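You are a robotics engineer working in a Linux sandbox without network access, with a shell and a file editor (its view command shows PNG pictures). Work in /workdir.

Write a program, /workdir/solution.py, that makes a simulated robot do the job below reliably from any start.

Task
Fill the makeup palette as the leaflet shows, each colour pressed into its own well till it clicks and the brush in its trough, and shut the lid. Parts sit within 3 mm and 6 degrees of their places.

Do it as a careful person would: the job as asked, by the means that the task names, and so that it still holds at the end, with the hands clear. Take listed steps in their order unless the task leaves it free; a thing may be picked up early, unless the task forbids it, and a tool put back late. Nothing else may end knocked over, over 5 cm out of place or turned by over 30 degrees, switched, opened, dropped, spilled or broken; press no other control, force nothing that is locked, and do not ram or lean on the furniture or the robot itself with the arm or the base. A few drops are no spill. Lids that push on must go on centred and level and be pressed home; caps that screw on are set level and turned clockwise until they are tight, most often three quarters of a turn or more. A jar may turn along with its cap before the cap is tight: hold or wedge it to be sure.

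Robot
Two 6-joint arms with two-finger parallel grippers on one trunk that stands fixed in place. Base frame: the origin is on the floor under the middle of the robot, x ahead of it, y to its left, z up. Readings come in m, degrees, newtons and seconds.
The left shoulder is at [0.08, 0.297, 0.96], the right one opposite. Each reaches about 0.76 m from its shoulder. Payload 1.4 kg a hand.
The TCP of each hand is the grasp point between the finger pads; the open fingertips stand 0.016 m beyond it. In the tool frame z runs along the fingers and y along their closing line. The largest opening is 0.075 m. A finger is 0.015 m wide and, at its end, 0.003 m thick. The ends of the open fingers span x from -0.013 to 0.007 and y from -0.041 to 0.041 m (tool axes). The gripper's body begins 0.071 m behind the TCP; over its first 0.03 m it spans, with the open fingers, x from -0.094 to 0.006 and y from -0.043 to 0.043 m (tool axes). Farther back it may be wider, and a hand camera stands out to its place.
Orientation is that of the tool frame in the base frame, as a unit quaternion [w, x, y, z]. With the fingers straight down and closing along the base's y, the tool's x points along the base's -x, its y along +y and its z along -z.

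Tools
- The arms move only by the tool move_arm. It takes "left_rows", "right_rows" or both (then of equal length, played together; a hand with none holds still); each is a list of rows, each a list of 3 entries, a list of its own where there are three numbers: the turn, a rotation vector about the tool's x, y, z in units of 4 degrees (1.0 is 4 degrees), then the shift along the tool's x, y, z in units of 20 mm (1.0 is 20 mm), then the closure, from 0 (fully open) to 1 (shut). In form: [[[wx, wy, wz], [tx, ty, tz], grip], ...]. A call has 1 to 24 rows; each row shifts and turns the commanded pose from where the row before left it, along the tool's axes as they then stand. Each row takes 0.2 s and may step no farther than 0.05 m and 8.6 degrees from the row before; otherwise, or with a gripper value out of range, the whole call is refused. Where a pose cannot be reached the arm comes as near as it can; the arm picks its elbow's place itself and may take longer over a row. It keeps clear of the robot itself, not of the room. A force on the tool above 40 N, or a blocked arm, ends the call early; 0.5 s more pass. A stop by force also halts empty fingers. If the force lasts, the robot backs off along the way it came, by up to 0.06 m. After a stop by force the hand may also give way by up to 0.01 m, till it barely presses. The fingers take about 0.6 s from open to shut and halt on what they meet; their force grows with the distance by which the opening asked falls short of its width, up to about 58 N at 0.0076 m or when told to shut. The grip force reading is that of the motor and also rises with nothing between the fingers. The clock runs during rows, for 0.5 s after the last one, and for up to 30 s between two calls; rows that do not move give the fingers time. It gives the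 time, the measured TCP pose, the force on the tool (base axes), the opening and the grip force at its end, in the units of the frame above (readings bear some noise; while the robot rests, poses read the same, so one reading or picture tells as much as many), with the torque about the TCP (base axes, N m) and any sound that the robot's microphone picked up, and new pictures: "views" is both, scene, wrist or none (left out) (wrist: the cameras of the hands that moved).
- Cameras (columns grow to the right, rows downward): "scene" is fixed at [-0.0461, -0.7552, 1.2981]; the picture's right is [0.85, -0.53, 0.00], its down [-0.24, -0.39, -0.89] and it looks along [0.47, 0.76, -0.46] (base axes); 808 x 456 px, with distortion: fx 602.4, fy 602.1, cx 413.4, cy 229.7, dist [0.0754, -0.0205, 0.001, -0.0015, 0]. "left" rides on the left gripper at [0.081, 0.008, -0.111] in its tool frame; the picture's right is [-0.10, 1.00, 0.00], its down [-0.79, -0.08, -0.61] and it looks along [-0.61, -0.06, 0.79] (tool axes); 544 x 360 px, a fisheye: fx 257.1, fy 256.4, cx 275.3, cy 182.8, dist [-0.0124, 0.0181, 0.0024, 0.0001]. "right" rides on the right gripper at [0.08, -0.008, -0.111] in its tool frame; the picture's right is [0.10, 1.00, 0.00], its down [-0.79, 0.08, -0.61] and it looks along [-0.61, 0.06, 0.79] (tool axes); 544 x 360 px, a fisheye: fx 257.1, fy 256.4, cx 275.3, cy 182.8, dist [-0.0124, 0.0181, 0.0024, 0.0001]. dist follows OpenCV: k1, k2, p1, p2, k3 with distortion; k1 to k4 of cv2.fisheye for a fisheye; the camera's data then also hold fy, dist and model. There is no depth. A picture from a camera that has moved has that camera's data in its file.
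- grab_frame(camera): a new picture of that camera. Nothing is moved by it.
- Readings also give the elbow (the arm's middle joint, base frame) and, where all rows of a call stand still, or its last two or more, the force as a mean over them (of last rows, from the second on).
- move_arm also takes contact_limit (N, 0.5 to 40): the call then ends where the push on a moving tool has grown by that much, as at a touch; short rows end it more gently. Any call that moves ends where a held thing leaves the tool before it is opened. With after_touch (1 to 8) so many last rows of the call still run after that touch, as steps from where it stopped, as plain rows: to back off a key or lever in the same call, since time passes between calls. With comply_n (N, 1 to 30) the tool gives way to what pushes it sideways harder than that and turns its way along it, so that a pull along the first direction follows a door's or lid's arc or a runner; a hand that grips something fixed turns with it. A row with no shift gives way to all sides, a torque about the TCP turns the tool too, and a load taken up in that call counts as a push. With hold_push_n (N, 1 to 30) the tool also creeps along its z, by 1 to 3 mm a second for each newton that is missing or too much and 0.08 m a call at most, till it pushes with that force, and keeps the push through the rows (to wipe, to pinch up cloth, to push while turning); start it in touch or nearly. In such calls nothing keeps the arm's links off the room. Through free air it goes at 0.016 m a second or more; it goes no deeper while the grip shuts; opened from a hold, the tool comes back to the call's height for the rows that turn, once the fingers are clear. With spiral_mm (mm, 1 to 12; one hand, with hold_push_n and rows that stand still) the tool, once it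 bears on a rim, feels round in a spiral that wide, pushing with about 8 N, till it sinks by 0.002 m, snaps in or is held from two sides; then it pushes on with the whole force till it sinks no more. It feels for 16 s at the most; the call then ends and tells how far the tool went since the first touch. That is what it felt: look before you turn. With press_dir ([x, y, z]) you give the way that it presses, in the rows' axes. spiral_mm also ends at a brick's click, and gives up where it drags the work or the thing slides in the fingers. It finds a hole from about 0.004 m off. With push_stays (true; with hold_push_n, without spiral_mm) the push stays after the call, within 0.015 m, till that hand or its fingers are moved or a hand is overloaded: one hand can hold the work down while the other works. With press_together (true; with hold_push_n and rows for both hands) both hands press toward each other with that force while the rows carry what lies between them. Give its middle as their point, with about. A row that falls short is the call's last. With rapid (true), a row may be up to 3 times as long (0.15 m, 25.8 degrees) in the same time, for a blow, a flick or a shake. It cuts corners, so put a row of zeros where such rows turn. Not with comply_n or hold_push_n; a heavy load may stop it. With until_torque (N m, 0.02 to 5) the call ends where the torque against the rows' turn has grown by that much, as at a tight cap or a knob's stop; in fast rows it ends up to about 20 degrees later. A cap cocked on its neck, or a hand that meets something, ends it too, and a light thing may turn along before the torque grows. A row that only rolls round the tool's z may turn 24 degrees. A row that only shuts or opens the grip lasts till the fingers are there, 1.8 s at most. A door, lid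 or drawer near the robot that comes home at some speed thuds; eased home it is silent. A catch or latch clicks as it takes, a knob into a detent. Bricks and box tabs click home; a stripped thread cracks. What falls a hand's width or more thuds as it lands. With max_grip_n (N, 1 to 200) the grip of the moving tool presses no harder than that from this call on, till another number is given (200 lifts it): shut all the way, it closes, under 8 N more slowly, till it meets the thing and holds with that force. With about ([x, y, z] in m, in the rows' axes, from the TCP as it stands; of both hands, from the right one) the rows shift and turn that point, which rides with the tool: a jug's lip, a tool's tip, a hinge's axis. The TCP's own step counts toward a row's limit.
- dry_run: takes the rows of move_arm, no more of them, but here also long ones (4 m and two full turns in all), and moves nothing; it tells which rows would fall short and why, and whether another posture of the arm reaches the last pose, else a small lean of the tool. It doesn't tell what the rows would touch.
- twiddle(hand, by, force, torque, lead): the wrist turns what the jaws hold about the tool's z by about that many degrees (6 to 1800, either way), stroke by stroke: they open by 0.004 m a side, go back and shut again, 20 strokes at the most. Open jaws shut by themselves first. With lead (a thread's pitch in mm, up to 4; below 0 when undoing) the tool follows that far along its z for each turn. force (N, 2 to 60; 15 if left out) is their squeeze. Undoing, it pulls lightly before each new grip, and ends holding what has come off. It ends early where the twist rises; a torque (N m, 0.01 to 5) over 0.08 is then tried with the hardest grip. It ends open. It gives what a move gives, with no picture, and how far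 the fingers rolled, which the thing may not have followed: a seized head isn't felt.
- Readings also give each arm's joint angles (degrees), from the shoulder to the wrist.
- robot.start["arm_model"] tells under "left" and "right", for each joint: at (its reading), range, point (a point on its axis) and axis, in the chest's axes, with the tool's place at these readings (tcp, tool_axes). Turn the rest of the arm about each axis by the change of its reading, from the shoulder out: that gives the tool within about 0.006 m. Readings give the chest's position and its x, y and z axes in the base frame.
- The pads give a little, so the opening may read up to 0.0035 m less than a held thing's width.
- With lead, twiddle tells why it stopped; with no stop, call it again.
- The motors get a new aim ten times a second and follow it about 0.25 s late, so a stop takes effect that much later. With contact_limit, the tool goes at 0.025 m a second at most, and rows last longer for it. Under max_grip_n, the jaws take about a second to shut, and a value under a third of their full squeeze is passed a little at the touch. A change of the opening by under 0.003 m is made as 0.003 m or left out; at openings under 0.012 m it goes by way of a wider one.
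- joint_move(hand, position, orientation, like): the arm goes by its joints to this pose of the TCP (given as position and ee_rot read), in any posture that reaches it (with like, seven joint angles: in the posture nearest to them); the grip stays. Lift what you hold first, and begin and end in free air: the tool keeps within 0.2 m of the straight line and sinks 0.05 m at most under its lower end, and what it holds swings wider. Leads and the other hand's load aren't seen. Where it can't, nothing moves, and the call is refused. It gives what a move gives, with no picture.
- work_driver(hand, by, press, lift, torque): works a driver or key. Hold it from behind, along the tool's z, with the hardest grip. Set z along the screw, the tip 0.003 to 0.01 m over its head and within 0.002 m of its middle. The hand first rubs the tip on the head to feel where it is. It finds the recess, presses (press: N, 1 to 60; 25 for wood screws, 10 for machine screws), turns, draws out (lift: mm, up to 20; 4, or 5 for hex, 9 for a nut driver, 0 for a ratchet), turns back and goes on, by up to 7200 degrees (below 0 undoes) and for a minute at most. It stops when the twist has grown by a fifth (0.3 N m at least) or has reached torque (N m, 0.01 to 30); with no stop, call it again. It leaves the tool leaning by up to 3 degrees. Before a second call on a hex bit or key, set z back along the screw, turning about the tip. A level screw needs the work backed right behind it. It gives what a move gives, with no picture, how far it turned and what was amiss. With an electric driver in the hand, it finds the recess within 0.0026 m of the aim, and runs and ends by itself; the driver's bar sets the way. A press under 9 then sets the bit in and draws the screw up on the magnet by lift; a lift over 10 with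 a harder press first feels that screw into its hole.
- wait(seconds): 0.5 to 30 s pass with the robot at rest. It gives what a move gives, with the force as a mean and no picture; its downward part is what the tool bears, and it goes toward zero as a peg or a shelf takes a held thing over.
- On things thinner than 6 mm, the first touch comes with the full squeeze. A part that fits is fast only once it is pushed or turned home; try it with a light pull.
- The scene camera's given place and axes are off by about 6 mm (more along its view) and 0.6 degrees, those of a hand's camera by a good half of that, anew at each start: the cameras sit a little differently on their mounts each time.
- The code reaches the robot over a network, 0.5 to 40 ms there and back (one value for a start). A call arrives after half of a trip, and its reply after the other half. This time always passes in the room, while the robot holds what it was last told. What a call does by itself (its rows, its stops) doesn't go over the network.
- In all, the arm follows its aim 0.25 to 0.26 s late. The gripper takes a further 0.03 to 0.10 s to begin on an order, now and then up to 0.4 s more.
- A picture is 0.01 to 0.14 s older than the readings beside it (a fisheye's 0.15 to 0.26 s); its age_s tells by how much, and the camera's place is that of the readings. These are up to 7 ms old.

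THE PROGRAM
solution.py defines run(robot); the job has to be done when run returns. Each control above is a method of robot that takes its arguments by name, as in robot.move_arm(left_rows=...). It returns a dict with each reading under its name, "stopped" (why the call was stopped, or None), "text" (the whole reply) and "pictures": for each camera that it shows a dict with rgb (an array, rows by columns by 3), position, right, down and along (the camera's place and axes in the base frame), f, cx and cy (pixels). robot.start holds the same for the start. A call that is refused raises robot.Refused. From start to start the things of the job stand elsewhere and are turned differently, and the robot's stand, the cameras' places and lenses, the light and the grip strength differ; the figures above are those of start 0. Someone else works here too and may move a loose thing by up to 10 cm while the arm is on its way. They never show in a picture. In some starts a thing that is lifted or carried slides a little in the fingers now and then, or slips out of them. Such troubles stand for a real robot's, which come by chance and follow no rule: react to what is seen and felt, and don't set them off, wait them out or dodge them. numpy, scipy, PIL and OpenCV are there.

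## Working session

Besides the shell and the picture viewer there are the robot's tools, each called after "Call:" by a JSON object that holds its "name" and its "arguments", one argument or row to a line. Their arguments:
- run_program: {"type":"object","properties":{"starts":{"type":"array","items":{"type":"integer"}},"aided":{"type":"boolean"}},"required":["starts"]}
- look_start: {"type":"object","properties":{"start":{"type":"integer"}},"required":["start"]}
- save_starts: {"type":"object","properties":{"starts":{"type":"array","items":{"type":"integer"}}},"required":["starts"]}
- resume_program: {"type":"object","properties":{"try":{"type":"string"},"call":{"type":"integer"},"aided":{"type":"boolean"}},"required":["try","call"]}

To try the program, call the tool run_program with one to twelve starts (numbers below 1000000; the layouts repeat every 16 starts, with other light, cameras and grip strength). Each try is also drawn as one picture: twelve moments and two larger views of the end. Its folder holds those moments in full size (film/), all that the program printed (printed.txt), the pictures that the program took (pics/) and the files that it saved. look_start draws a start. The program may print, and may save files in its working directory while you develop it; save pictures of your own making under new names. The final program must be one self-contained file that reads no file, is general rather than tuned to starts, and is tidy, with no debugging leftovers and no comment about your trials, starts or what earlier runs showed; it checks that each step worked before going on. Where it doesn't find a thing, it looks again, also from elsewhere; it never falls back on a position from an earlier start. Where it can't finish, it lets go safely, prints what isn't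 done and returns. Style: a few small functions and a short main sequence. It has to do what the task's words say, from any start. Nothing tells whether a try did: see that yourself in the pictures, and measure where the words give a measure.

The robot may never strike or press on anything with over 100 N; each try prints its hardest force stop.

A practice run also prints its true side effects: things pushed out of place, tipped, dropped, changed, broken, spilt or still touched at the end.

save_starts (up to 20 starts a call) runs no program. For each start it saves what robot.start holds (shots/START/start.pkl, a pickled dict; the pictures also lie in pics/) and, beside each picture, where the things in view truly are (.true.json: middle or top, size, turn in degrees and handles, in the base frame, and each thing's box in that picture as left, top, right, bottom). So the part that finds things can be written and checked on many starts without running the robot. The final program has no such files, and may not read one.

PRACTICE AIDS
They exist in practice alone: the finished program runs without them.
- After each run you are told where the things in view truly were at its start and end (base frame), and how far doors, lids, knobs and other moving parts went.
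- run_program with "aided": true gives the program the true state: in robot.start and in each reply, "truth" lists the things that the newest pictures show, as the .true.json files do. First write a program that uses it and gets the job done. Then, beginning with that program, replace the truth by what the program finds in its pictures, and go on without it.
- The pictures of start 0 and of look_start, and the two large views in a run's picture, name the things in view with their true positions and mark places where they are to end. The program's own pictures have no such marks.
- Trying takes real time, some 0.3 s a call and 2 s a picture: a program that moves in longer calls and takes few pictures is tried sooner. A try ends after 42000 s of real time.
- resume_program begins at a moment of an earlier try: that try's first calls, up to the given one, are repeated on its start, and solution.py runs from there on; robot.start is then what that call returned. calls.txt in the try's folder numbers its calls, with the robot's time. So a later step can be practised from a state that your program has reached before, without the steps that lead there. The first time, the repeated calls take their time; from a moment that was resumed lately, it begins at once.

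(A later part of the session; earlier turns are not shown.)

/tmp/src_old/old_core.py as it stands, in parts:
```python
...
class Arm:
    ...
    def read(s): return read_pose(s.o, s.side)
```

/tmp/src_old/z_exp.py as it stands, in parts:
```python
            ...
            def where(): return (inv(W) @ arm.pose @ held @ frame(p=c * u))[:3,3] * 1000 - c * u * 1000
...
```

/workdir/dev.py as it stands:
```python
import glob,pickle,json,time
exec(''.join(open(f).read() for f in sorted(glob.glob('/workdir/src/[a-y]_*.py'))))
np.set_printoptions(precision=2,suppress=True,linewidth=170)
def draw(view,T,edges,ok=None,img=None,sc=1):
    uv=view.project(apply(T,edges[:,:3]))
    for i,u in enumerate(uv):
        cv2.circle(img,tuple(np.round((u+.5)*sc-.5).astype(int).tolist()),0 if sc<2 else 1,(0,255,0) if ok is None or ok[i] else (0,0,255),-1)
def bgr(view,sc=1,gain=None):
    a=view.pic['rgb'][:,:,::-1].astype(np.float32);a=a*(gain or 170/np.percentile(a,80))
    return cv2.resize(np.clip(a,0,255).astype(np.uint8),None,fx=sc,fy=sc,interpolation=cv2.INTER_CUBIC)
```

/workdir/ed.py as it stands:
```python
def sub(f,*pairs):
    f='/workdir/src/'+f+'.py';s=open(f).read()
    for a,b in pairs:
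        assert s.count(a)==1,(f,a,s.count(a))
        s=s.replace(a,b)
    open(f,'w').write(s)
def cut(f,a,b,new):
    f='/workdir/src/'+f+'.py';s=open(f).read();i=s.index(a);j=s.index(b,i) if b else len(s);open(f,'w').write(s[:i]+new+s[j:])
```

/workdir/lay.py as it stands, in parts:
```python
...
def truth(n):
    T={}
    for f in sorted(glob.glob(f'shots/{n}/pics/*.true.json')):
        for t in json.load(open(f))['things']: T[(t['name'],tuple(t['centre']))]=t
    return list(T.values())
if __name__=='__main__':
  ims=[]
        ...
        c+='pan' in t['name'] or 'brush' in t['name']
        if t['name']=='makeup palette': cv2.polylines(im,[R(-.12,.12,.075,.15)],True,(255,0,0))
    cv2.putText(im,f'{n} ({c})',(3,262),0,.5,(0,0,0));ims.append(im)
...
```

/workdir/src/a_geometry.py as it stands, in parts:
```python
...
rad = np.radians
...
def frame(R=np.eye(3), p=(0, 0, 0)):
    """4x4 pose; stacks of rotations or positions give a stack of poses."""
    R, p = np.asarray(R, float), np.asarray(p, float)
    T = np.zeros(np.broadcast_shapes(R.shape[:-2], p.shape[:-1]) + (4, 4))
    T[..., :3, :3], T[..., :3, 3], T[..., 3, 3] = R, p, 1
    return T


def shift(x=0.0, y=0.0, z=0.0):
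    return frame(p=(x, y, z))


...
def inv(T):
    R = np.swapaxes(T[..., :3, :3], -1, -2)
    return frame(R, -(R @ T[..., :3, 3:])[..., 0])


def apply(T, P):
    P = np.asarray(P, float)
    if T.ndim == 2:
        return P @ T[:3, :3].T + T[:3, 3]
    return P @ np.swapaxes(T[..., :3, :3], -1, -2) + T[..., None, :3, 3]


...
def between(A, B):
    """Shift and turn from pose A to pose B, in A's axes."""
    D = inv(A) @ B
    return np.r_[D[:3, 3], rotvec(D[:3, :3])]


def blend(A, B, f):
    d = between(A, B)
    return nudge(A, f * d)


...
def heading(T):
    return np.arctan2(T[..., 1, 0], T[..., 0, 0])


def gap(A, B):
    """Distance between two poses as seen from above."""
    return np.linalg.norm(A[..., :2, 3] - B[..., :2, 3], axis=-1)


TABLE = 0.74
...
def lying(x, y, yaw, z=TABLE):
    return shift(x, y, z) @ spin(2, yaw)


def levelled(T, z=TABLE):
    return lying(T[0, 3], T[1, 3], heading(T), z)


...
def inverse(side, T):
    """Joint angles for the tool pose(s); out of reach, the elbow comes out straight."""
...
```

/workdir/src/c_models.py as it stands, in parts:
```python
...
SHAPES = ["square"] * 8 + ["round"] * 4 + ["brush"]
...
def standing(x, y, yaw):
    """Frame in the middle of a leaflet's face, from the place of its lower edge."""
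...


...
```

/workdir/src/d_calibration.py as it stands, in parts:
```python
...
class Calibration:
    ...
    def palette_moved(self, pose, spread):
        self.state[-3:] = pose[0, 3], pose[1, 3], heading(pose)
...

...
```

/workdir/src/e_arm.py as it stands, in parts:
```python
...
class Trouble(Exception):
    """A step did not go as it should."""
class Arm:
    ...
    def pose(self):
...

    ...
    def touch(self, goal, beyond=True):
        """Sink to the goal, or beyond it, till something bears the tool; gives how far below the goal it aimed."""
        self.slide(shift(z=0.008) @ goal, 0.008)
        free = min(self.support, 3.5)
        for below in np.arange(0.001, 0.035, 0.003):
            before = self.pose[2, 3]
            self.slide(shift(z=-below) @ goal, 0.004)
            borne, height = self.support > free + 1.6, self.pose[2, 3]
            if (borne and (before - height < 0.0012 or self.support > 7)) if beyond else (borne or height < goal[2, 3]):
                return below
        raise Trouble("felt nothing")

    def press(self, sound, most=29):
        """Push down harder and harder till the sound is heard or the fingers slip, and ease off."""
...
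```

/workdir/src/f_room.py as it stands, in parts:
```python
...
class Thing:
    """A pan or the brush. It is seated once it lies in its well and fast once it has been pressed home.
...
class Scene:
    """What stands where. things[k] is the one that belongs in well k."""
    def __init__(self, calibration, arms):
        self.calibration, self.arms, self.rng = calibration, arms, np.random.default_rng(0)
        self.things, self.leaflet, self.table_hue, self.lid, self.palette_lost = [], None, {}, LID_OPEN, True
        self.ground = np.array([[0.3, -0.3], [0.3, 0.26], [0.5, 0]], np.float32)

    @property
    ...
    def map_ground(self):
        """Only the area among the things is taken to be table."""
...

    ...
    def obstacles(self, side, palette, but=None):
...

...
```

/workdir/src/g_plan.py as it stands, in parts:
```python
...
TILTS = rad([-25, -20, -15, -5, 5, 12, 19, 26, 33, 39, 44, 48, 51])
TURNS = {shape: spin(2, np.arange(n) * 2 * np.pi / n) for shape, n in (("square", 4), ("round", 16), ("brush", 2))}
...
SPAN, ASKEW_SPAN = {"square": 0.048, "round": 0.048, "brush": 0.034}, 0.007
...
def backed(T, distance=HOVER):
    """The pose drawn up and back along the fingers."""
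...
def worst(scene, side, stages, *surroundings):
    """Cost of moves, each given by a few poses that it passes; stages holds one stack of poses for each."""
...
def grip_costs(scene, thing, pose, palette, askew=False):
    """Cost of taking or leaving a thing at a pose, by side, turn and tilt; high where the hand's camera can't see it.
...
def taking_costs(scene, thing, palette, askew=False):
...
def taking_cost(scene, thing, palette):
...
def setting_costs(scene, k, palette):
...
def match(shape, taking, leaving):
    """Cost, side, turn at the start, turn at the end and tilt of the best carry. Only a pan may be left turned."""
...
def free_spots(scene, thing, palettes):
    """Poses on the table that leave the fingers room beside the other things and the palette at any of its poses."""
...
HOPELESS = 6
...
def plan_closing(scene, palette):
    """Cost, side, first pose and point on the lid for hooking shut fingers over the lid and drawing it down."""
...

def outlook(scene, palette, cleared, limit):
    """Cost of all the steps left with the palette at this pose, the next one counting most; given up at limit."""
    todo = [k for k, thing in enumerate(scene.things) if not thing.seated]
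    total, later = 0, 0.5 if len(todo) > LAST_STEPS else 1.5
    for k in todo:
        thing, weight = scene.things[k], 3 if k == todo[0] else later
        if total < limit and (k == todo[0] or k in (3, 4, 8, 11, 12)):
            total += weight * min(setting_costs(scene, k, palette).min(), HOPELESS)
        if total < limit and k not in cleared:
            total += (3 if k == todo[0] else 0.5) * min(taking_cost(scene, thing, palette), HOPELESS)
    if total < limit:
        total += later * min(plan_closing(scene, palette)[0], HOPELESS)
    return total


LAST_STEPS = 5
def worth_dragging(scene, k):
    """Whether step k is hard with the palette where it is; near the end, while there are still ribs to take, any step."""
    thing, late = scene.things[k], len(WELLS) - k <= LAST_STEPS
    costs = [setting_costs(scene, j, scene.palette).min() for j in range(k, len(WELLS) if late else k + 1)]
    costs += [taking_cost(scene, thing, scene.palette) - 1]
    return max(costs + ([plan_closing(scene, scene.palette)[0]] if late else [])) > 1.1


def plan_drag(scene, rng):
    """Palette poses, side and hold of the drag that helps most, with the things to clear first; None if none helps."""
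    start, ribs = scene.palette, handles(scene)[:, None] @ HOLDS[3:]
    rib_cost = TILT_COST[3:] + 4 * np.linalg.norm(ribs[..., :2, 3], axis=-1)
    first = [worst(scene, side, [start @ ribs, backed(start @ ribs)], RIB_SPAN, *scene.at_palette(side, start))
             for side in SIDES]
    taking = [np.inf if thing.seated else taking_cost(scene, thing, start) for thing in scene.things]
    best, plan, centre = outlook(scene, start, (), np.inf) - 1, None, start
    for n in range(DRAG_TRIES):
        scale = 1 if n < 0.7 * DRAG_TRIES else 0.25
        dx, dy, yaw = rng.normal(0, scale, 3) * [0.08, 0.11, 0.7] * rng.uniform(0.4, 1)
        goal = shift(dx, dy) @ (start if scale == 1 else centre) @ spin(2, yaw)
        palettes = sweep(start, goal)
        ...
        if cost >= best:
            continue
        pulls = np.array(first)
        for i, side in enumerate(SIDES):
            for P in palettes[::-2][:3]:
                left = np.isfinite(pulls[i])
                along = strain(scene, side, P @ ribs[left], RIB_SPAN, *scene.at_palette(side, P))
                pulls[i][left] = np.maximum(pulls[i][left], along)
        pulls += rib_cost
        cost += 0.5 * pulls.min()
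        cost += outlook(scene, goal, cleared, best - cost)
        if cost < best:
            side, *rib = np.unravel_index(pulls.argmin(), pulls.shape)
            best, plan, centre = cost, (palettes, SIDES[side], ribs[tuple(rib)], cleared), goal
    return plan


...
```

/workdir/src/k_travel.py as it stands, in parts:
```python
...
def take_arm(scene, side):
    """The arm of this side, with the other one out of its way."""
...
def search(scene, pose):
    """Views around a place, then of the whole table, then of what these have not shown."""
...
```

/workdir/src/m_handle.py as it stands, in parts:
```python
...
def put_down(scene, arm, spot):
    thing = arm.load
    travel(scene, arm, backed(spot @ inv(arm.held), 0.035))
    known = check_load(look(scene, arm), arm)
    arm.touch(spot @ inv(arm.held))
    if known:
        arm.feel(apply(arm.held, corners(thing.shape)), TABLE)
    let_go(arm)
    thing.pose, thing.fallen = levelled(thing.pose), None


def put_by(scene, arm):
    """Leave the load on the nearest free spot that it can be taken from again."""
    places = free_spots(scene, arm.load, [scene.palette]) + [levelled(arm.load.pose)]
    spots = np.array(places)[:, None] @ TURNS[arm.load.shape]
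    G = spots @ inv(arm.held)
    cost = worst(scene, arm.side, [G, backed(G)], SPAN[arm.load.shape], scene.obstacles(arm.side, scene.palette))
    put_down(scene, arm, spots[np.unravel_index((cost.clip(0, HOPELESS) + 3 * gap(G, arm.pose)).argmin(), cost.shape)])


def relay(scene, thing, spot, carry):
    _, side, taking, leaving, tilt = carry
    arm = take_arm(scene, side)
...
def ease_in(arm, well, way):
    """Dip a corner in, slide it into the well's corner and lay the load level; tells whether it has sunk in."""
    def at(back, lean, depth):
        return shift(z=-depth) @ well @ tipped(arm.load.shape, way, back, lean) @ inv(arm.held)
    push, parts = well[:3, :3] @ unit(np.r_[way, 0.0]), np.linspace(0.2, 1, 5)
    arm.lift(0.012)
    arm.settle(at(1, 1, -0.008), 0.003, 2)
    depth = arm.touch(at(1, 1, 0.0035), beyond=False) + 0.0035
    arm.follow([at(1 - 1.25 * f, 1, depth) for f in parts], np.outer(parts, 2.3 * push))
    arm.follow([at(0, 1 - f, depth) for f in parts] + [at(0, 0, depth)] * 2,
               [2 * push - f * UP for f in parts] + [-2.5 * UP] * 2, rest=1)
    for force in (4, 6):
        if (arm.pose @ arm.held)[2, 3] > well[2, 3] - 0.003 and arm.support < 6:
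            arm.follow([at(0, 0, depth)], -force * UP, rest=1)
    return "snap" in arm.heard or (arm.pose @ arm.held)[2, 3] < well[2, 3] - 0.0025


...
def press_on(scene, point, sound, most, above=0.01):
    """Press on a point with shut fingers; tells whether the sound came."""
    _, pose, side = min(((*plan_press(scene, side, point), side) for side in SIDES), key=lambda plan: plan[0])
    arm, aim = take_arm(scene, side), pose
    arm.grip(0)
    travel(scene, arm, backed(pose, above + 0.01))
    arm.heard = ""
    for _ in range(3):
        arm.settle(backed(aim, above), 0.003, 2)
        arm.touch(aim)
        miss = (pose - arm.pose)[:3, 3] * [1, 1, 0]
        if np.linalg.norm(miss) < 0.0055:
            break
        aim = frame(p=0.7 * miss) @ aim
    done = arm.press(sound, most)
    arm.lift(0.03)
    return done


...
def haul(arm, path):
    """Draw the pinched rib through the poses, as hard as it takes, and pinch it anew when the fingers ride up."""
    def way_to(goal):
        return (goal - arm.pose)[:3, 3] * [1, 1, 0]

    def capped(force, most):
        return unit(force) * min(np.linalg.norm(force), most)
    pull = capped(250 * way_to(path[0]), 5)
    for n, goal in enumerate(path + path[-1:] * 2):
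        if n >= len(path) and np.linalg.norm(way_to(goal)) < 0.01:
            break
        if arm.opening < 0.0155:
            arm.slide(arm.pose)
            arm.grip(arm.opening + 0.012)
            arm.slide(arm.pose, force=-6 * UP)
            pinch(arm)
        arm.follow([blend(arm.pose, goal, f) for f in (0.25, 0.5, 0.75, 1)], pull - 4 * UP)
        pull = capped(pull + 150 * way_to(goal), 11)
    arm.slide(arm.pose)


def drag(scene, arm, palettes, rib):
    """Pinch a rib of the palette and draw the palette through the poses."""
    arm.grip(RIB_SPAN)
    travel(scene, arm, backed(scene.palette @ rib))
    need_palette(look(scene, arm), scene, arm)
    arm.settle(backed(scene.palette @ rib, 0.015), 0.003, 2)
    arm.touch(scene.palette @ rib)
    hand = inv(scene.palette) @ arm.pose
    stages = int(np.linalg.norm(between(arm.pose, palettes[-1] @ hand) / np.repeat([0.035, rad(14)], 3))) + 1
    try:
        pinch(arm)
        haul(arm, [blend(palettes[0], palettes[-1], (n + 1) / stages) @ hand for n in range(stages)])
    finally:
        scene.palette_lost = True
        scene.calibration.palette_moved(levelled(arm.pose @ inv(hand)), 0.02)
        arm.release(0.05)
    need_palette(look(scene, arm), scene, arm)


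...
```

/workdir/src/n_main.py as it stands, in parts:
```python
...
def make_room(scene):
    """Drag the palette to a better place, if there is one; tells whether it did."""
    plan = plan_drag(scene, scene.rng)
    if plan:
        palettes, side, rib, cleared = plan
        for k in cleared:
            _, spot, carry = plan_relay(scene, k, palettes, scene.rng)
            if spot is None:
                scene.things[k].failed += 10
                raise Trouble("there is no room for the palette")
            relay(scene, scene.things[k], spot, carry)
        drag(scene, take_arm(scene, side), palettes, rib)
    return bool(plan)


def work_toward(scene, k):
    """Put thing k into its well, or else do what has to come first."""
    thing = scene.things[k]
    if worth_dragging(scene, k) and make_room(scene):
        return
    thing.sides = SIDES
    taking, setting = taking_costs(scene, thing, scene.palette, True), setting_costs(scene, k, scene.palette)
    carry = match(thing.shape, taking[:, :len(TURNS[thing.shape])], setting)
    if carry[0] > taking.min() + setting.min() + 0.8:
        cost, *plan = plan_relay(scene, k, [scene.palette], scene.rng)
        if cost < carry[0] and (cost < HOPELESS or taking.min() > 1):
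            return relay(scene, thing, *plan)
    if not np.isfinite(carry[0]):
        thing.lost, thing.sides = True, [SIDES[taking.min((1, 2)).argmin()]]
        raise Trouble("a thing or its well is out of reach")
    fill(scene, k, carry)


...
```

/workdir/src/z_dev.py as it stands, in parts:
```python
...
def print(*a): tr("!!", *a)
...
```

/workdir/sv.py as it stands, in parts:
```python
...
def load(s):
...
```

```bash
cd /workdir && sed -n '534,590p;638,730p' runs/031_start101/trace.txt | cut -c1-190 | grep -vE 'route|settle|look ->' 
```

```text
1036.6 716 fill 6 3.39 left 48.00
1041.3 717  pick_up 6 (0.436,0.371,25) 0
1046.9 720   notice -> [6, 7, 9]
1046.9 720   refit -> True
1052.8 725   touch -> 4.00 err [ 2.2 -4.1 -1.5] F 12.40
1052.8 725   feel -> True 1.62
1053.5 726   refit -> True
1059.2 731  pick_up -> 27.00 [ 1.8  0.  13.3]
1059.2 731  set_in 6
1066.3 734   check_load -> True x,y,z [ 2.4  0.2 11.3] tilt 1.69 err vs palette [-1.4  1.9  2. ] true tilt 0
1066.3 734   check_palette -> True surprise 12.20 [ 3.3 -2.3  0.4]
1068.7 736   touch -> 1.00 err [ 5.8 -5.6  8.2] F 0.90
1068.7 736   ease_in (1, -1)
1074.4 742    touch -> 4.00 err [ 3.9 -4.7  1.4] F 1.50
1078.1 744   ease_in -> True [11.  -2.4 -7.  -0.4 -0.5 -1.5] F 3.40
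1082.5 748 press_home 6
1099.6 759  touch -> 10.00 err [ 3.5 -0.9 -4.7] F 3.00
1107.7 767  press -> False max F 29.70
1108.8 768  look_at
1112.6 771   check_palette -> True surprise 7.50 [ 1.  -3.6  0.2]
1112.6 771  lies_in_well -> True
1121.3 777  touch -> 4.00 err [2.  0.7 4.4] F 5.10
1129.4 785  press -> False max F 30.00
1130.7 786  look_at
1136.3 789   check_palette -> True surprise 4.08 [ 2.1 -3.5  0.5]
1136.3 789  lies_in_well -> False
1136.3 789  look_at
1145.5 793   check_palette -> True surprise 4.19 [ 2.8 -3.   0.6]
1145.5 793  lies_in_well -> False
1145.5 793  look_at
1155.1 797   check_palette -> True surprise 2.24 [ 2.7 -2.9  0.5]
1155.1 797  lies_in_well -> True
1155.1 797 !! Trouble: a thing doesn't sit right in its well
1235.3 854 fill 6 1.69 left 39.00
1235.3 854  pick_up 6 (0.522,0.121,-90) 0
1239.0 857   notice -> [6, 9]
1239.0 857   refit -> True
1246.6 863   touch -> 10.00 err [ 6.1 -4.2 -0.1] F 5.50
1246.6 863   feel -> True 0.17
1247.3 864   refit -> True
1255.0 872  pick_up -> 27.00 [ 0.9  0.  14.4]
1255.0 872  set_in 6
1258.7 874   check_load -> True x,y,z [ 3.5  0.3 13.7] tilt 0.81 err vs palette [-0.3  0.7  0.8] true tilt 1
1258.7 874   check_palette -> True surprise 3.70 [ 3.1 -2.5  0.6]
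1262.1 877   touch -> 4.00 err [ 5.8 -5.6  1.5] F 1.70
1262.1 877   ease_in (1, -1)
1267.8 883    touch -> 4.00 err [ 3.8 -4.3  2.1] F 1.50
1271.4 885   ease_in -> True [ 2.  -1.  -5.8 -0.4  0.6 -0.4] F 5.00
1276.5 889 press_home 6
1294.3 897  touch -> 4.00 err [ 2.9 -1.8  2.5] F 3.60
1302.2 905  press -> False max F 30.00
1303.5 906  look_at
1307.5 909   check_palette -> True surprise 39.22 [ -0.3 -10.7  -0.1]
1307.5 909  lies_in_well -> False
1307.5 909  look_at
1311.2 912   check_palette -> True surprise 31.68 [-0.1 -9.8  0.1]
1311.2 912  lies_in_well -> False
1311.2 912  look_at
1315.2 915   check_palette -> True surprise 25.13 [-0.4 -8.6  0. ]
1315.2 915  lies_in_well -> False
1315.2 915 !! Trouble: a thing doesn't sit right in its well
1315.2 915 look_at
1319.6 918  check_palette -> True surprise 9.88 [-0.4 -8.3  0.1]
1319.6 918 notice -> [7, 8, 12]
1319.6 918 notice_on_palette -> True (0.509,-0.050,0) {'name': 'eye shadow pan', 'centre': [0.502, -0.05, 0.754], 'size': [0.028, 0.028, 0.013], 'yaw': -11.0, 'tilt': 0, 'foot_top_z': [0.747
1319.6 918 rescue 6
1324.8 921  check_palette -> True surprise 17.16 [-0.6 -7.6  0.1]
1324.8 921  notice_on_palette -> True (0.506,-0.050,0) {'name': 'eye shadow pan', 'centre': [0.502, -0.05, 0.754], 'size': [0.028, 0.028, 0.013], 'yaw': -11.0, 'tilt': 0, 'foot_top_z': [0.74
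1328.4 924  touch -> 1.00 err [ 1.7 -1.2 -0.9] F 2.20
1331.3 926  put_down (0.506,-0.050,90)
1334.9 928   check_load -> False x,y,z [0.3 0.  6.1] tilt 0.58 err vs palette [1.7 3.4 4.7] true tilt 1
1337.9 930   touch -> 1.00 err [-1.8 -0.9 16. ] F 7.40
1340.6 933 plan_drag -> ('(0.469,0.104,89)', 'right', [9]) cpu 12
1340.6 933 plan_relay -> 0.07
1357.6 934 pick_up 9 (0.447,0.208,45) 10
1362.6 937  notice -> [9]
1362.6 937  refit -> True
1368.9 942  touch -> 7.00 err [ 2.  -2.6  0.5] F 8.00
1368.9 942  feel -> True 0.18
1369.7 943  refit -> True
1375.5 949 pick_up -> 28.70 [ 2.4  0.  11.9]
1375.5 949 put_down (0.440,0.275,0)
1379.6 951  check_load -> True x,y,z [ 2.2  0.4 12.3] tilt 0.38 err vs palette [ 3.7  5.  -0.5] true tilt 0
1383.5 955  touch -> 7.00 err [ 3.5 -4.  -0.9] F 4.80
1383.5 955  feel -> True 0.88
1389.7 959 drag right (0.510,-0.052,81) (0.469,0.104,89)
1395.5 962  check_palette -> True surprise 12.39 [-0.4 -7.2  0.1]
1400.5 966  touch -> 1.00 err [ 8.9  2.5 18.9] F 5.40
1403.4 968 !! Trouble: the rib is not between the fingers
1403.4 968 tour
```

```bash
cd /workdir && cat src/h_see.py src/d_calibration.py
```

```text
# ---------------------------------------------------------------- finding the palette

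class Map:
    """A view redrawn as the level plane at height z: rows run along x, columns along y."""

    def __init__(self, view, z, step, mask, low=(0.12, -0.56), high=(0.86, 0.56)):
        x, y = np.meshgrid(np.arange(low[0], high[0], step), np.arange(low[1], high[1], step), indexing="ij")
        self.points, self.step = np.stack([x, y, np.full_like(x, z)], -1), step
        uv = view.project(self.points)
        self.valid = within(mask, uv) & (unit(self.points - view.eye)[..., 2] < -0.25)
        self.rgb = sample(view.rgb, uv)

    def local(self, radius, yaw):
        """Coordinates, in a frame turned by yaw, of the cells of a kernel."""
        n = int(radius / self.step) + 1
        x, y = np.mgrid[-n:n + 1, -n:n + 1] * self.step
        return x * np.cos(yaw) + y * np.sin(yaw), y * np.cos(yaw) - x * np.sin(yaw)


def correlate(image, kernel):
    return cv2.filter2D(image.astype(np.float32), -1, kernel.astype(np.float32), borderType=cv2.BORDER_CONSTANT)


def see_fingers(view, calibration):
    fit = Fit(view, view.grey, view.lens, lambda eye, reach: finger_edges(view.opening), view.tool,
              [0.004] * 3 + [0.006] * 3, (12, 8, 5, 3, 2))
    if fit.quality > 0.6:
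        calibration.see_fingers(fit)
    view.place(calibration)


PALETTE_FITS = {"close": ([0.003] * 3 + [0.008, 0.008, 0.015], (5, 3, 2)),
                "level": ([0.015, 0.015, 0.003, 0.008, 0.008, 0.06], (16, 12, 8, 5, 3, 3, 2)),
                "wide": ([0.02] * 3 + [0.06] * 3, (16, 12, 8, 5, 3, 3, 2))}


def fit_palette(view, start, empty, mask, kind):
    fit = Fit(view, view.grey, mask, lambda eye, reach: palette_edges(eye, empty, reach <= 5), start, *PALETTE_FITS[kind])
    fit.good = fit.quality > 0.62 and fit.matched.sum() > 60
    return fit


def palette_mask(view, scene, arm):
    """The pixels in which the palette can show."""
    boxes = lid_bars(scene.palette, scene.lid)[:3] + ROBOT_BASE[:1]
    if arm.load:
        hx, hy = np.add(HALF[arm.load.shape], 0.003)
        boxes.append(box(view.tool @ arm.held, (-hx, -hy, -0.002), (hx, hy, HEIGHT + 0.002)))
    return view.clear_of(boxes)


def check_palette(view, scene, arm):
    """Whether the view shows the palette about where it is thought to be; it refines the calibration if so."""
    mask = palette_mask(view, scene, arm)
    fit = max((fit_palette(view, scene.palette, scene.empty, mask, kind) for kind in ("close", "level")),
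              key=lambda fit: fit.quality)
    for spread in (0, 0.006)[:2 * fit.good]:
        scene.calibration.palette_moved(scene.palette, spread)
        if scene.calibration.see_palette(fit):
            view.place(scene.calibration)
            return True
    return False


def need_palette(view, scene, arm):
    scene.palette_lost = not check_palette(view, scene, arm)
    if scene.palette_lost:
        raise Trouble("the palette has moved")


def search_palette(view, empty):
    """The best fit of the palette to the darkest patch of its size."""
    top = Map(view, TABLE + PALETTE_TOP, 0.004, view.open)
    grey = top.rgb.mean(2)
    dark = np.clip((0.5 - grey / np.percentile(view.grey[view.open], 75)) * 8, -1, 1) * top.valid
    found = []
    for yaw in rad(np.arange(0, 180, 6)):
        x, y = top.local(0.17, yaw)
        outside = np.maximum(np.abs(x) - PALETTE_HALF[0], np.abs(y) - PALETTE_HALF[1])
        score = correlate(dark, (outside < 0) - 1.5 * ((outside >= 0) & (outside < 0.02)))
        found.append((score.max(), *top.points.reshape(-1, 3)[score.argmax(), :2], yaw))
    _, x, y, yaw = max(found)
    fits = [fit_palette(view, lying(x, y, yaw + flip), empty, view.open, kind)
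            for flip in (0, np.pi) for kind in ("level", "wide")]
    return max(fits, key=lambda fit: fit.matched.sum())


def locate_palette(views, calibration, empty):
    """Find the palette anywhere, and let each view of it refine the calibration."""
    fits = sorted((search_palette(view, empty) for view in views), key=lambda fit: -fit.matched.sum() * fit.quality)
    if not fits[0].good:
        return False
    calibration.palette_moved(fits[0].pose, 0.1)
    for fit in fits:
        if not (fit.good and calibration.see_palette(fit)):
            fit.view.place(calibration)
            fit = fit_palette(fit.view, calibration.palette(), empty, fit.view.open, "wide")
            if fit.good:
                calibration.see_palette(fit)
    for view in views:
        view.place(calibration)
    return True



# ---------------------------------------------------------------- self-calibration

class Calibration:
    """Kalman filter for what each arm's readings leave out, and for the palette's place.

    Per arm: joint offsets, sag per lever arm, gear play, tool offset and the camera's seat on its mount."""

    ARM_SPREAD = np.r_[rad([0.8, 2, 2.5, 2.5, 2, 3]), [1e-4, 0.02, 0.02, 0.05, 0.05, 1e-4], rad([0.1] * 6),
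                       [0.002] * 3, [0.003] * 3, rad([0.4] * 3)]
    PLAY = rad([0.2, 0, 0, 0, 0.12, 0.1])

    def __init__(self, start):
        n = len(self.ARM_SPREAD)
        self.part = {"left": np.arange(n), "right": np.arange(n, 2 * n)}
        self.state = np.zeros(2 * n + 3)
        self.doubt = np.diag(np.r_[self.ARM_SPREAD, self.ARM_SPREAD, 1, 1, 1] ** 2)
        self.seat = {s: inv(read_pose(start, s)) @ camera_pose(start["pictures"][s]) for s in SIDES}

    def joint_errors(self, side, q, lag, state):
        x = state[self.part[side]]
        *joints, tool = links(side, q)
        lever = sweeps(joints, (tool @ shift(-0.044, 0, -0.1))[..., :3, 3])[..., 2]
        return x[:6] - x[6:12] * lever + (x[12:18] - self.PLAY) * lag

    def tool(self, side, q, lag, state=None):
        """True tool pose at the read joint angles; lag tells, from -1 to 1, which way each joint is driven."""
        state = self.state if state is None else state
        return forward(side, q + self.joint_errors(side, q, lag, state)) @ frame(p=state[self.part[side]][18:21])

    def joints(self, side, T):
        """Joint readings at which the tool truly has the pose T."""
        q = inverse(side, T @ frame(p=-self.state[self.part[side]][18:21]))
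        return q - self.joint_errors(side, q, 0, self.state)

    def mount(self, side, state=None):
        return nudge(self.seat[side], (self.state if state is None else state)[self.part[side]][21:])

    def palette(self, state=None):
        return lying(*(self.state if state is None else state)[-3:])

    def palette_moved(self, pose, spread):
        self.state[-3:] = pose[0, 3], pose[1, 3], heading(pose)
        self.doubt[-3:, -3:] += np.diag([spread, spread, 10 * spread]) ** 2

    def absorb(self, side, miss_at, noise):
        """Take in a measurement, unless it is far off; miss_at(state) tells how a state differs from it."""
        state, J = self.state.copy(), np.zeros((len(noise), len(self.state)))
        for _ in range(2):
            miss = miss_at(state)
            for i in [*self.part[side], -3, -2, -1]:
                other = state.copy()
                other[i] += 1e-5
                J[:, i] = (miss_at(other) - miss) / 1e-5
            spread = J @ self.doubt @ J.T + noise
            gain, miss = self.doubt @ J.T @ np.linalg.inv(spread), miss + J @ (self.state - state)
            state = self.state - gain @ miss
        self.surprise = miss @ np.linalg.solve(spread, miss)
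        if self.surprise < 40:
            self.state, self.doubt = state, self.doubt - gain @ J @ self.doubt
        return self.surprise < 40

    def absorb_fit(self, fit, predict, floor):
        """predict(state) gives the fitted thing's pose in the camera's frame."""
        noise = 0.25 * np.linalg.inv(fit.information + np.eye(6)) + np.diag(floor) ** 2
        return self.absorb(fit.view.side, lambda x: between(fit.in_camera, predict(x)), noise)

    def see_fingers(self, fit):
        return self.absorb_fit(fit, lambda x: inv(self.mount(fit.view.side, x)), [0.0007] * 3 + [0.01] * 3)

    def see_palette(self, fit):
        def predict(x):
            view = fit.view
            return inv(self.tool(view.side, view.joints, view.lag, x) @ self.mount(view.side, x)) @ self.palette(x)
        floor = 0.0005 + 0.003 * np.linalg.norm(fit.in_camera[:3, 3])
        return self.absorb_fit(fit, predict, [floor] * 3 + [0.008, 0.008, 0.004])

    def feel(self, side, q, lag, points, height):
        """The lowest of these points of the tool rests on a face of known height."""
        def miss(x):
            return apply(self.tool(side, q, lag, x), points)[:, 2].min(keepdims=True) - height
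        return self.absorb(side, miss, np.array([[0.001 ** 2]]))
```

```bash
cd /workdir && python - <<'E'
import glob,re,numpy as np
np.set_printoptions(precision=1,suppress=True,linewidth=200)
S=[];R=[]
for f in sorted(glob.glob('runs/02[6-9]*/trace.txt')+glob.glob('runs/03*/trace.txt')):
    L=open(f).read().splitlines()
    for i,l in enumerate(L):
        m=re.search(r'check_palette -> (\w+) surprise ([\d.]+) \[(.*)\]',l)
        if m: S.append((m[1]=='True',float(m[2]),*map(float,m[3].split())))
        if 'touch ->' in l and i+1<len(L) and 'ease_in (' in L[i+1]:
            m=re.search(r'touch -> ([\d.]+) err \[(.*)\] F (-?[\d.]+)',l);e=[x for x in L[i+2:i+8] if 'ease_in ->' in x]
            if e:
                n=re.search(r'-> (\w+) \[(.*)\]',e[0]);v=list(map(float,n[2].split()))
                nxt=[x for x in L[i+3:i+30] if 'press ->' in x or 'set_in' in x or 'fill' in x]
                R.append((float(m[1]),float(m[2].split()[2]),float(m[3]),n[1]=='True',*v[:3], (0 if 'press -> False' in nxt[0] else 1) if nxt else -1))
S=np.array(S);R=np.array(R)
for lo,hi in ((0,3),(3,6),(6,10),(10,15),(15,20),(20,30),(30,50),(50,1e9)):
    m=(S[:,1]>=lo)&(S[:,1]<hi)&(S[:,0]>0);print(lo,hi,m.sum(),np.percentile(np.hypot(S[m,2],S[m,3]),[50,90,100]) if m.any() else '')
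print('not ok',(S[:,0]==0).sum())
print(len(R),'rim z err pct',np.percentile(R[:,1],[0,1,5,25,50,75,95,99,100]))
print(R[R[:,1]>3.5])
ok=R[:,3]>0;lat=np.hypot(R[:,4],R[:,5]);print('lateral',np.percentile(lat[ok],[50,90,95,99,100]));print(R[ok&(lat>6.5)])
E
```

```text
0 3 432 [ 8.5 14.8 20.5]
3 6 294 [ 9.3 14.4 19.4]
6 10 123 [ 9.2 14.8 20.1]
10 15 37 [10.4 13.7 15.6]
15 20 8 [ 8.4 12.4 14.9]
20 30 2 [11.3 13.4 13.9]
30 50 3 [10.7 11.7 12. ]
50 1000000000.0 0 
not ok 64
484 rim z err pct [-8.2 -6.8 -3.7 -1.   0.1  1.2  2.5  3.4  8.2]
[[ 4.   3.8  8.1  1.  -4.2  1.1 -3.5  1. ]
 [ 7.   3.9  4.7  1.   0.4  1.2 -5.4  1. ]
 [ 1.   8.2  0.9  1.  11.  -2.4 -7.   0. ]
 [ 7.   3.7  2.7  1.  -3.2 -2.  -4.   1. ]]
lateral [ 2.3  3.8  4.6  6.3 11.3]
[[ 4.   3.   5.5  1.  -5.6  3.4 -4.3  1. ]
 [ 4.   2.6  8.4  1.  -8.6 -0.2 -5.1  0. ]
 [ 4.   2.1  3.6  1.  -6.6  1.  -4.5  0. ]
 [ 1.   8.2  0.9  1.  11.  -2.4 -7.   0. ]]
```

```bash
cd /workdir
cat > /tmp/e.py <<'E'
from ed import *
sub('g_plan',
('''    total, later = 0, 0.5 if len(todo) > LAST_STEPS else 1.5
''','''    total, later = 0.3 * len(todo) * lid_in_front(palette), 0.5 if len(todo) > LAST_STEPS else 1.5
'''),
('''def outlook(scene''','''def lid_in_front(palette):
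    """Cost of the lid standing between the robot and the wells."""
    return 3 * max(-palette[0, 1] - 0.1, 0)


def outlook(scene'''),
('''    costs += [taking_cost(scene, thing, scene.palette) - 1]
''','''    costs += [taking_cost(scene, thing, scene.palette) - 1, lid_in_front(scene.palette)]
'''),
('''def plan_drag(scene, rng):''','''def twist_cost(palettes, ribs):
    """Cost of the twist that the table's friction puts on a pinch; a leaning finger bears much less of it."""
    x, y, levers = ribs[..., 0, 3], ribs[..., 1, 3] - BALANCE, []
    for a, b in (palettes[:2], palettes[-2:]):
        dx, dy, *_, yaw = between(a @ shift(y=BALANCE), b @ shift(y=BALANCE))
        levers.append((GYRATION ** 2 * yaw - x * dy + y * dx) / np.linalg.norm([dx, dy, GYRATION * yaw]))
    return (np.abs(levers).max(0) / np.where(TILTS[3:] < rad(15), 0.11, 0.062)) ** 4


BALANCE, GYRATION = 0.02, 0.09


def plan_drag(scene, rng):'''),
('''    first = [worst(''','''    rib_cost += sum(3 * (gap(ribs, rib) < 0.018) for rib in scene.failed_ribs)
    first = [worst('''),
('''        pulls += rib_cost
''','''        pulls += rib_cost + twist_cost(palettes, ribs)
'''))
sub('f_room',('''        self.ground = np.array([[0.3, -0.3], [0.3, 0.26], [0.5, 0]], np.float32)
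''','''        self.ground, self.failed_ribs = np.array([[0.3, -0.3], [0.3, 0.26], [0.5, 0]], np.float32), []
'''))
sub('n_main',('''        drag(scene, take_arm(scene, side), palettes, rib)
''','''        scene.failed_ribs.append(rib)
        drag(scene, take_arm(scene, side), palettes, rib)
        scene.failed_ribs.pop()
'''))
sub('e_arm',('''            borne, height = self.support > free + 1.6, self.pose[2, 3]
''','''            height = self.pose[2, 3]
            borne = self.support > free + 1.6 + np.clip(700 * (height - goal[2, 3] - 0.004), 0, 3)
'''))
sub('m_handle',
('''    arm.touch(spot @ inv(arm.held))
''','''    arm.touch(spot @ inv(arm.held))
    if (arm.pose @ arm.held)[2, 3] > TABLE + 0.01:
        raise Trouble("the load has landed on something")
'''),
('''    places = free_spots(scene, arm.load, [scene.palette]) + [levelled(arm.load.pose)]
    spots = np.array(places)[:, None] @ TURNS[arm.load.shape]
    G = spots @ inv(arm.held)
    cost = worst(scene, arm.side, [G, backed(G)], SPAN[arm.load.shape], scene.obstacles(arm.side, scene.palette))
    put_down(scene, arm, spots[np.unravel_index((cost.clip(0, HOPELESS) + 3 * gap(G, arm.pose)).argmin(), cost.shape)])
''','''    places = free_spots(scene, arm.load, [scene.palette])
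    if arm.load.fallen is None or not places:
        places.append(levelled(arm.load.pose))
    spots = np.array(places)[:, None] @ TURNS[arm.load.shape]
    G = shift(z=0.004) @ spots @ inv(arm.held)
    cost = worst(scene, arm.side, [G, backed(G)], SPAN[arm.load.shape], scene.obstacles(arm.side, scene.palette))
    cost = cost.clip(0, HOPELESS) + 3 * gap(G, arm.pose) + scene.rng.uniform(0, 0.2, cost.shape)
    put_down(scene, arm, spots[np.unravel_index(cost.argmin(), cost.shape)])
'''),
('''    return "snap" in arm.heard or (arm.pose @ arm.held)[2, 3] < well[2, 3] - 0.0025
''','''    reached = arm.pose @ arm.held
    return "snap" in arm.heard or reached[2, 3] < well[2, 3] - 0.0025 and gap(reached, well) < 0.008
'''),
('''    done = arm.press(sound, most)
''','''    done = arm.press(sound, most)
    scene.calibration.palette_moved(scene.palette, 0.004 * (most > 10 and not done))
'''),
('''    arm.touch(scene.palette @ rib)
    hand = inv(scene.palette) @ arm.pose
''','''    arm.touch(scene.palette @ rib)
    hand = inv(scene.palette) @ arm.pose
    if hand[2, 3] > rib[2, 3] + 0.009:
        raise Trouble("the fingers have missed the wells")
'''),
('''        if arm.opening < 0.0155:
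''','''        if n and arm.opening < 0.0155:
'''))
E
python /tmp/e.py && python lint.py
cat > t1.py <<'E'
from lay import *
import sys,dev
G=dev.__dict__
class Cal:
    def __init__(s,P): s.P=P
    def palette(s): return s.P
    def joints(s,side,T): return inverse(side,T)
    def mount(s,side): return frame(p=(.08,0,-.111))
LEAF={3:(.64,.33),5:(.76,.348),6:(.72,.33),7:(.78,.2),8:(.72,.33),12:(.7,.35),14:(.723,.209)}
def world(n,rng):
    sq=[];ro=[];br=[];leaf=None
    for t in truth(n%16):
        if 'yaw' not in t: continue
        T=lying(*t['centre'][:2],rad(t['yaw']))
        if t['name']=='makeup palette': P=T
        elif 'leaflet' in t['name']: leaf=standing(*apply(T,(0,-.0965,0))[:2],heading(T))
        else: {'eye':sq,'blu':ro,'pal':br}[t['name'][:3]].append(T)
    S=Scene(Cal(P),{});S.leaflet=leaf if leaf is not None else standing(LEAF[n%16][0]-.09,LEAF[n%16][1],rad(-90))
    L=[sq[i] for i in rng.permutation(8)]+[ro[i] for i in rng.permutation(4)]+br
    S.things=[Thing(s,T,None) for s,T in zip(SHAPES,L)];S.map_ground();S.rng=rng;return S
def pp(P): return '(%.2f,%.2f,%.0f)'%(P[0,3],P[1,3],np.degrees(heading(P)))
def go(n,change=None):
    rng=np.random.default_rng(n);S=world(n,rng);out=[];t0=time.time()
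    if change: change(S,rng)
    def relay(S,th,spot,carry): th.pose=shift(*rng.normal(0,.003,2))@spot;out.append('r%d'%S.things.index(th)+('' if carry[0]<2.5 else ':%.1f'%carry[0]))
    def drag(S,side,P,rib):
        tw=np.interp(0,[0],[0]);S.calibration.P=shift(*rng.normal(0,.006,2))@blend(P[0],P[-1],.92)
        out.append('DRAG'+side[0]+pp(S.palette)+'t%.0f/%.1f'%(np.degrees(np.arccos(-rib[2,2])),twist_cost(P,rib[None,None]+np.zeros((1,len(TILTS)-3,1,1)))[0,np.abs(TILTS[3:]-np.arccos(-rib[2,2])).argmin()]))
    def fill(S,k,c): S.things[k].seated=S.things[k].fast=True;out.append('%s%d:%.1f'%(c[1][0].upper(),np.degrees(TILTS[c[4]]).round(),c[0]))
    G.update(relay=relay,drag=drag,fill=fill,take_arm=lambda S,side:side)
    for k in range(13):
        for it in range(9):
            try: G['work_toward'](S,k)
            except Trouble as e: out.append('!'+str(e)[:14])
            if S.things[k].fast: break
        else: out.append('STUCK');break
    print(n,*out,'lid %.1f'%plan_closing(S,S.palette)[0],'%.0fs'%(time.time()-t0),flush=True)
if __name__=='__main__':
    for n in map(int,sys.argv[1:]): go(n)
E
export OMP_NUM_THREADS=1 OPENBLAS_NUM_THREADS=1; (python t1.py 5 21 37 53 > /tmp/a.txt 2>&1 &  python t1.py 69 85 101 117 > /tmp/b.txt 2>&1; wait); cat /tmp/a.txt /tmp/b.txt
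```

```text
unused: {'well_rim', 'hold'}
unused attrs: {'edges'}
long lines: [] lines 2191
5 DRAGr(0.59,-0.13,9)t44/1.7 r0 R39:1.1 r1 R39:1.1 r2 R39:1.7 R33:1.0 r4 R26:0.3 r5 R26:0.3 r6 R26:0.3 r7 R33:0.6 r11 DRAGr(0.54,-0.13,-42)t12/0.4 R26:0.2 R12:0.0 R12:0.0 R26:0.2 !a thing or its !a thing or its !a thing or its !a thing or its !a thing or its !a thing or its !a thing or its !a thing or its !a thing or its STUCK lid 0.3 42s
21 r10 DRAGr(0.54,-0.16,-31)t44/2.1 L26:0.6 L33:0.9 r2 R39:1.0 r3 R44:1.9 L26:0.3 R33:0.6 r6 R26:0.3 r7 R26:0.3 R12:0.0 R12:0.0 r10 R26:0.2 R33:0.7 !a thing or its !a thing or its !a thing or its !a thing or its !a thing or its !a thing or its !a thing or its !a thing or its !a thing or its STUCK lid 0.3 23s
37 r11 DRAGr(0.53,-0.13,-35)t44/2.2 L19:0.9 L26:0.7 L39:1.3 R33:0.6 L19:0.2 L33:0.5 r6 R26:0.3 r7 R26:0.5 R12:0.0 R12:0.0 R-5:1.2 r11 R26:0.2 !a thing or its !a thing or its !a thing or its !a thing or its !a thing or its !a thing or its !a thing or its !a thing or its !a thing or its STUCK lid 0.2 21s
53 DRAGr(0.58,-0.14,10)t44/1.9 r0 R39:1.0 r1 R39:1.1 r2 R39:1.6 r3 R33:1.2 r4 r4 R33:0.7 r5 R33:0.7 r6 R33:0.9 R33:0.8 r10 DRAGr(0.55,-0.11,-42)t12/0.2 R19:0.3 R12:0.0 R26:0.3 R12:0.0 !a thing or its !a thing or its !a thing or its !a thing or its !a thing or its !a thing or its !a thing or its !a thing or its !a thing or its STUCK lid 0.3 41s
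69 DRAGr(0.55,-0.11,-37)t44/3.2 L19:0.5 r1 L33:0.9 L39:1.4 r3 R39:1.1 L19:0.2 L33:0.5 R33:0.6 r7 R26:0.3 R12:0.0 R12:0.0 R26:0.4 R19:0.0 r12 R33:0.7 lid 0.3 17s
85 DRAGr(0.58,-0.14,8)t44/1.7 r0 R39:1.0 r1 R39:1.0 r2 R39:1.5 R33:1.0 r4 R26:0.3 r5 R26:0.2 r6 R26:0.3 r7 R26:0.5 r9 DRAGr(0.56,-0.12,-38)t12/0.1 R19:0.1 R26:0.3 R12:0.0 R19:0.0 !a thing or its !a thing or its !a thing or its !a thing or its r12 r12 R33:0.5 lid 0.3 42s
101 r8 DRAGr(0.55,-0.16,-26)t44/2.0 L26:0.6 L33:0.9 R39:1.2 r3 r3 R39:1.0 L26:0.5 R33:0.6 r6 R26:0.2 r7 R33:0.6 L33:0.5 R12:0.0 R12:0.0 R39:1.3 !a thing or its !a thing or its !a thing or its !a thing or its !a thing or its !a thing or its !a thing or its !a thing or its !a thing or its STUCK lid 0.3 25s
117 r9 !there is no ro DRAGr(0.56,-0.12,-38)t44/3.1 L26:0.6 R33:0.6 r2 R26:0.3 r3 R33:0.5 L26:0.2 L33:0.6 r6 R26:0.4 r7 R26:0.3 R19:0.1 L33:0.6 R12:0.0 R19:0.0 r12:2.8 R33:2.3 lid 0.3 33s
```

```bash
cd /workdir && export OMP_NUM_THREADS=1 OPENBLAS_NUM_THREADS=1; cat > /tmp/q.py <<'E'
from t1 import *
rng=np.random.default_rng(5);S=world(5,rng);th=S.things[12]
print(np.degrees(TILTS))
print(taking_costs(S,th,S.palette)[1])
for k in range(12): S.things[k].seated=True
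for P in (lying(.54,-.13,rad(-42)),lying(.54,-.16,rad(-31))):
    S.calibration.P=P
    print(taking_costs(S,th,P)[1]);print(setting_costs(S,12,P)[1])
    sp=free_spots(S,th,[P]);print(len(sp))
    tk=taking_costs(S,th,P,True);st=setting_costs(S,12,P)
    res=[]
    for T in sp:
        there=grip_costs(S,th,T,P);c=match('brush',tk,there)[0]
        if np.isfinite(c): res.append((c,match('brush',there,st)[0],pp(T)))
    print(len(res),sorted(res,key=lambda r:r[0]+r[1])[:8])
print(S.ground)
E
python /tmp/q.py
```

```text
[-25. -20. -15.  -5.   5.  12.  19.  26.  33.  39.  44.  48.  51.]
[[ inf  inf  inf  inf  inf  inf  inf  inf  inf  inf  inf  inf  inf]
 [ inf  inf  inf  inf  inf  inf  inf  inf 1.06 0.39 0.69  inf  inf]]
[[ inf  inf  inf  inf  inf  inf  inf  inf  inf  inf  inf  inf  inf]
 [ inf  inf  inf  inf  inf  inf  inf  inf 1.06 0.39 0.56 0.81 1.23]]
[[ inf  inf  inf  inf  inf  inf  inf 0.09 0.23 0.47 0.98 1.62 2.39]
 [ inf  inf  inf  inf  inf  inf  inf  inf  inf  inf  inf  inf  inf]]
956
94 [(np.float64(0.8045187891360548), np.float64(inf), '(0.42,0.03,-90)'), (np.float64(0.8053951337477158), np.float64(inf), '(0.42,0.05,-90)'), (np.float64(0.7849219924052742), np.float64(inf), '(0.42,0.08,-90)'), (np.float64(0.7822987364007372), np.float64(inf), '(0.42,0.10,-90)'), (np.float64(0.7822987364007372), np.float64(inf), '(0.44,0.03,-120)'), (np.float64(0.7822987364007372), np.float64(inf), '(0.44,0.05,-120)'), (np.float64(0.805395133747713), np.float64(inf), '(0.44,0.05,-90)'), (np.float64(0.7822987364007372), np.float64(inf), '(0.44,0.08,-120)')]
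[[ inf  inf  inf  inf  inf  inf  inf  inf  inf  inf  inf  inf  inf]
 [ inf  inf  inf  inf  inf  inf  inf  inf 1.06 0.42 0.62 0.81 1.23]]
[[ inf  inf  inf  inf  inf  inf  inf 0.85 0.23 0.47 0.98 1.62 2.39]
 [ inf  inf  inf  inf  inf  inf  inf  inf  inf  inf  inf  inf  inf]]
1066
84 [(np.float64(0.8383539123157544), np.float64(inf), '(0.42,0.00,-90)'), (np.float64(0.828115528437801), np.float64(inf), '(0.42,0.03,-90)'), (np.float64(0.8152575149687785), np.float64(inf), '(0.42,0.05,-90)'), (np.float64(0.8152575149687785), np.float64(inf), '(0.42,0.08,-90)'), (np.float64(0.8152575149687785), np.float64(inf), '(0.42,0.10,-90)'), (np.float64(1.0284963649545522), np.float64(inf), '(0.44,0.00,-120)'), (np.float64(0.906509112992598), np.float64(inf), '(0.44,0.03,-120)'), (np.float64(0.8183794331788923), np.float64(inf), '(0.44,0.05,-120)')]
[[ 0.75  0.04]
 [ 0.67  0.56]
 [ 0.52  0.46]
 [ 0.42  0.37]
 [ 0.4  -0.15]
 [ 0.4  -0.16]
 [ 0.47 -0.28]
 [ 0.52 -0.36]
 [ 0.53 -0.37]
 [ 0.54 -0.37]
 [ 0.54 -0.37]
 [ 0.55 -0.36]
 [ 0.73 -0.24]]
```

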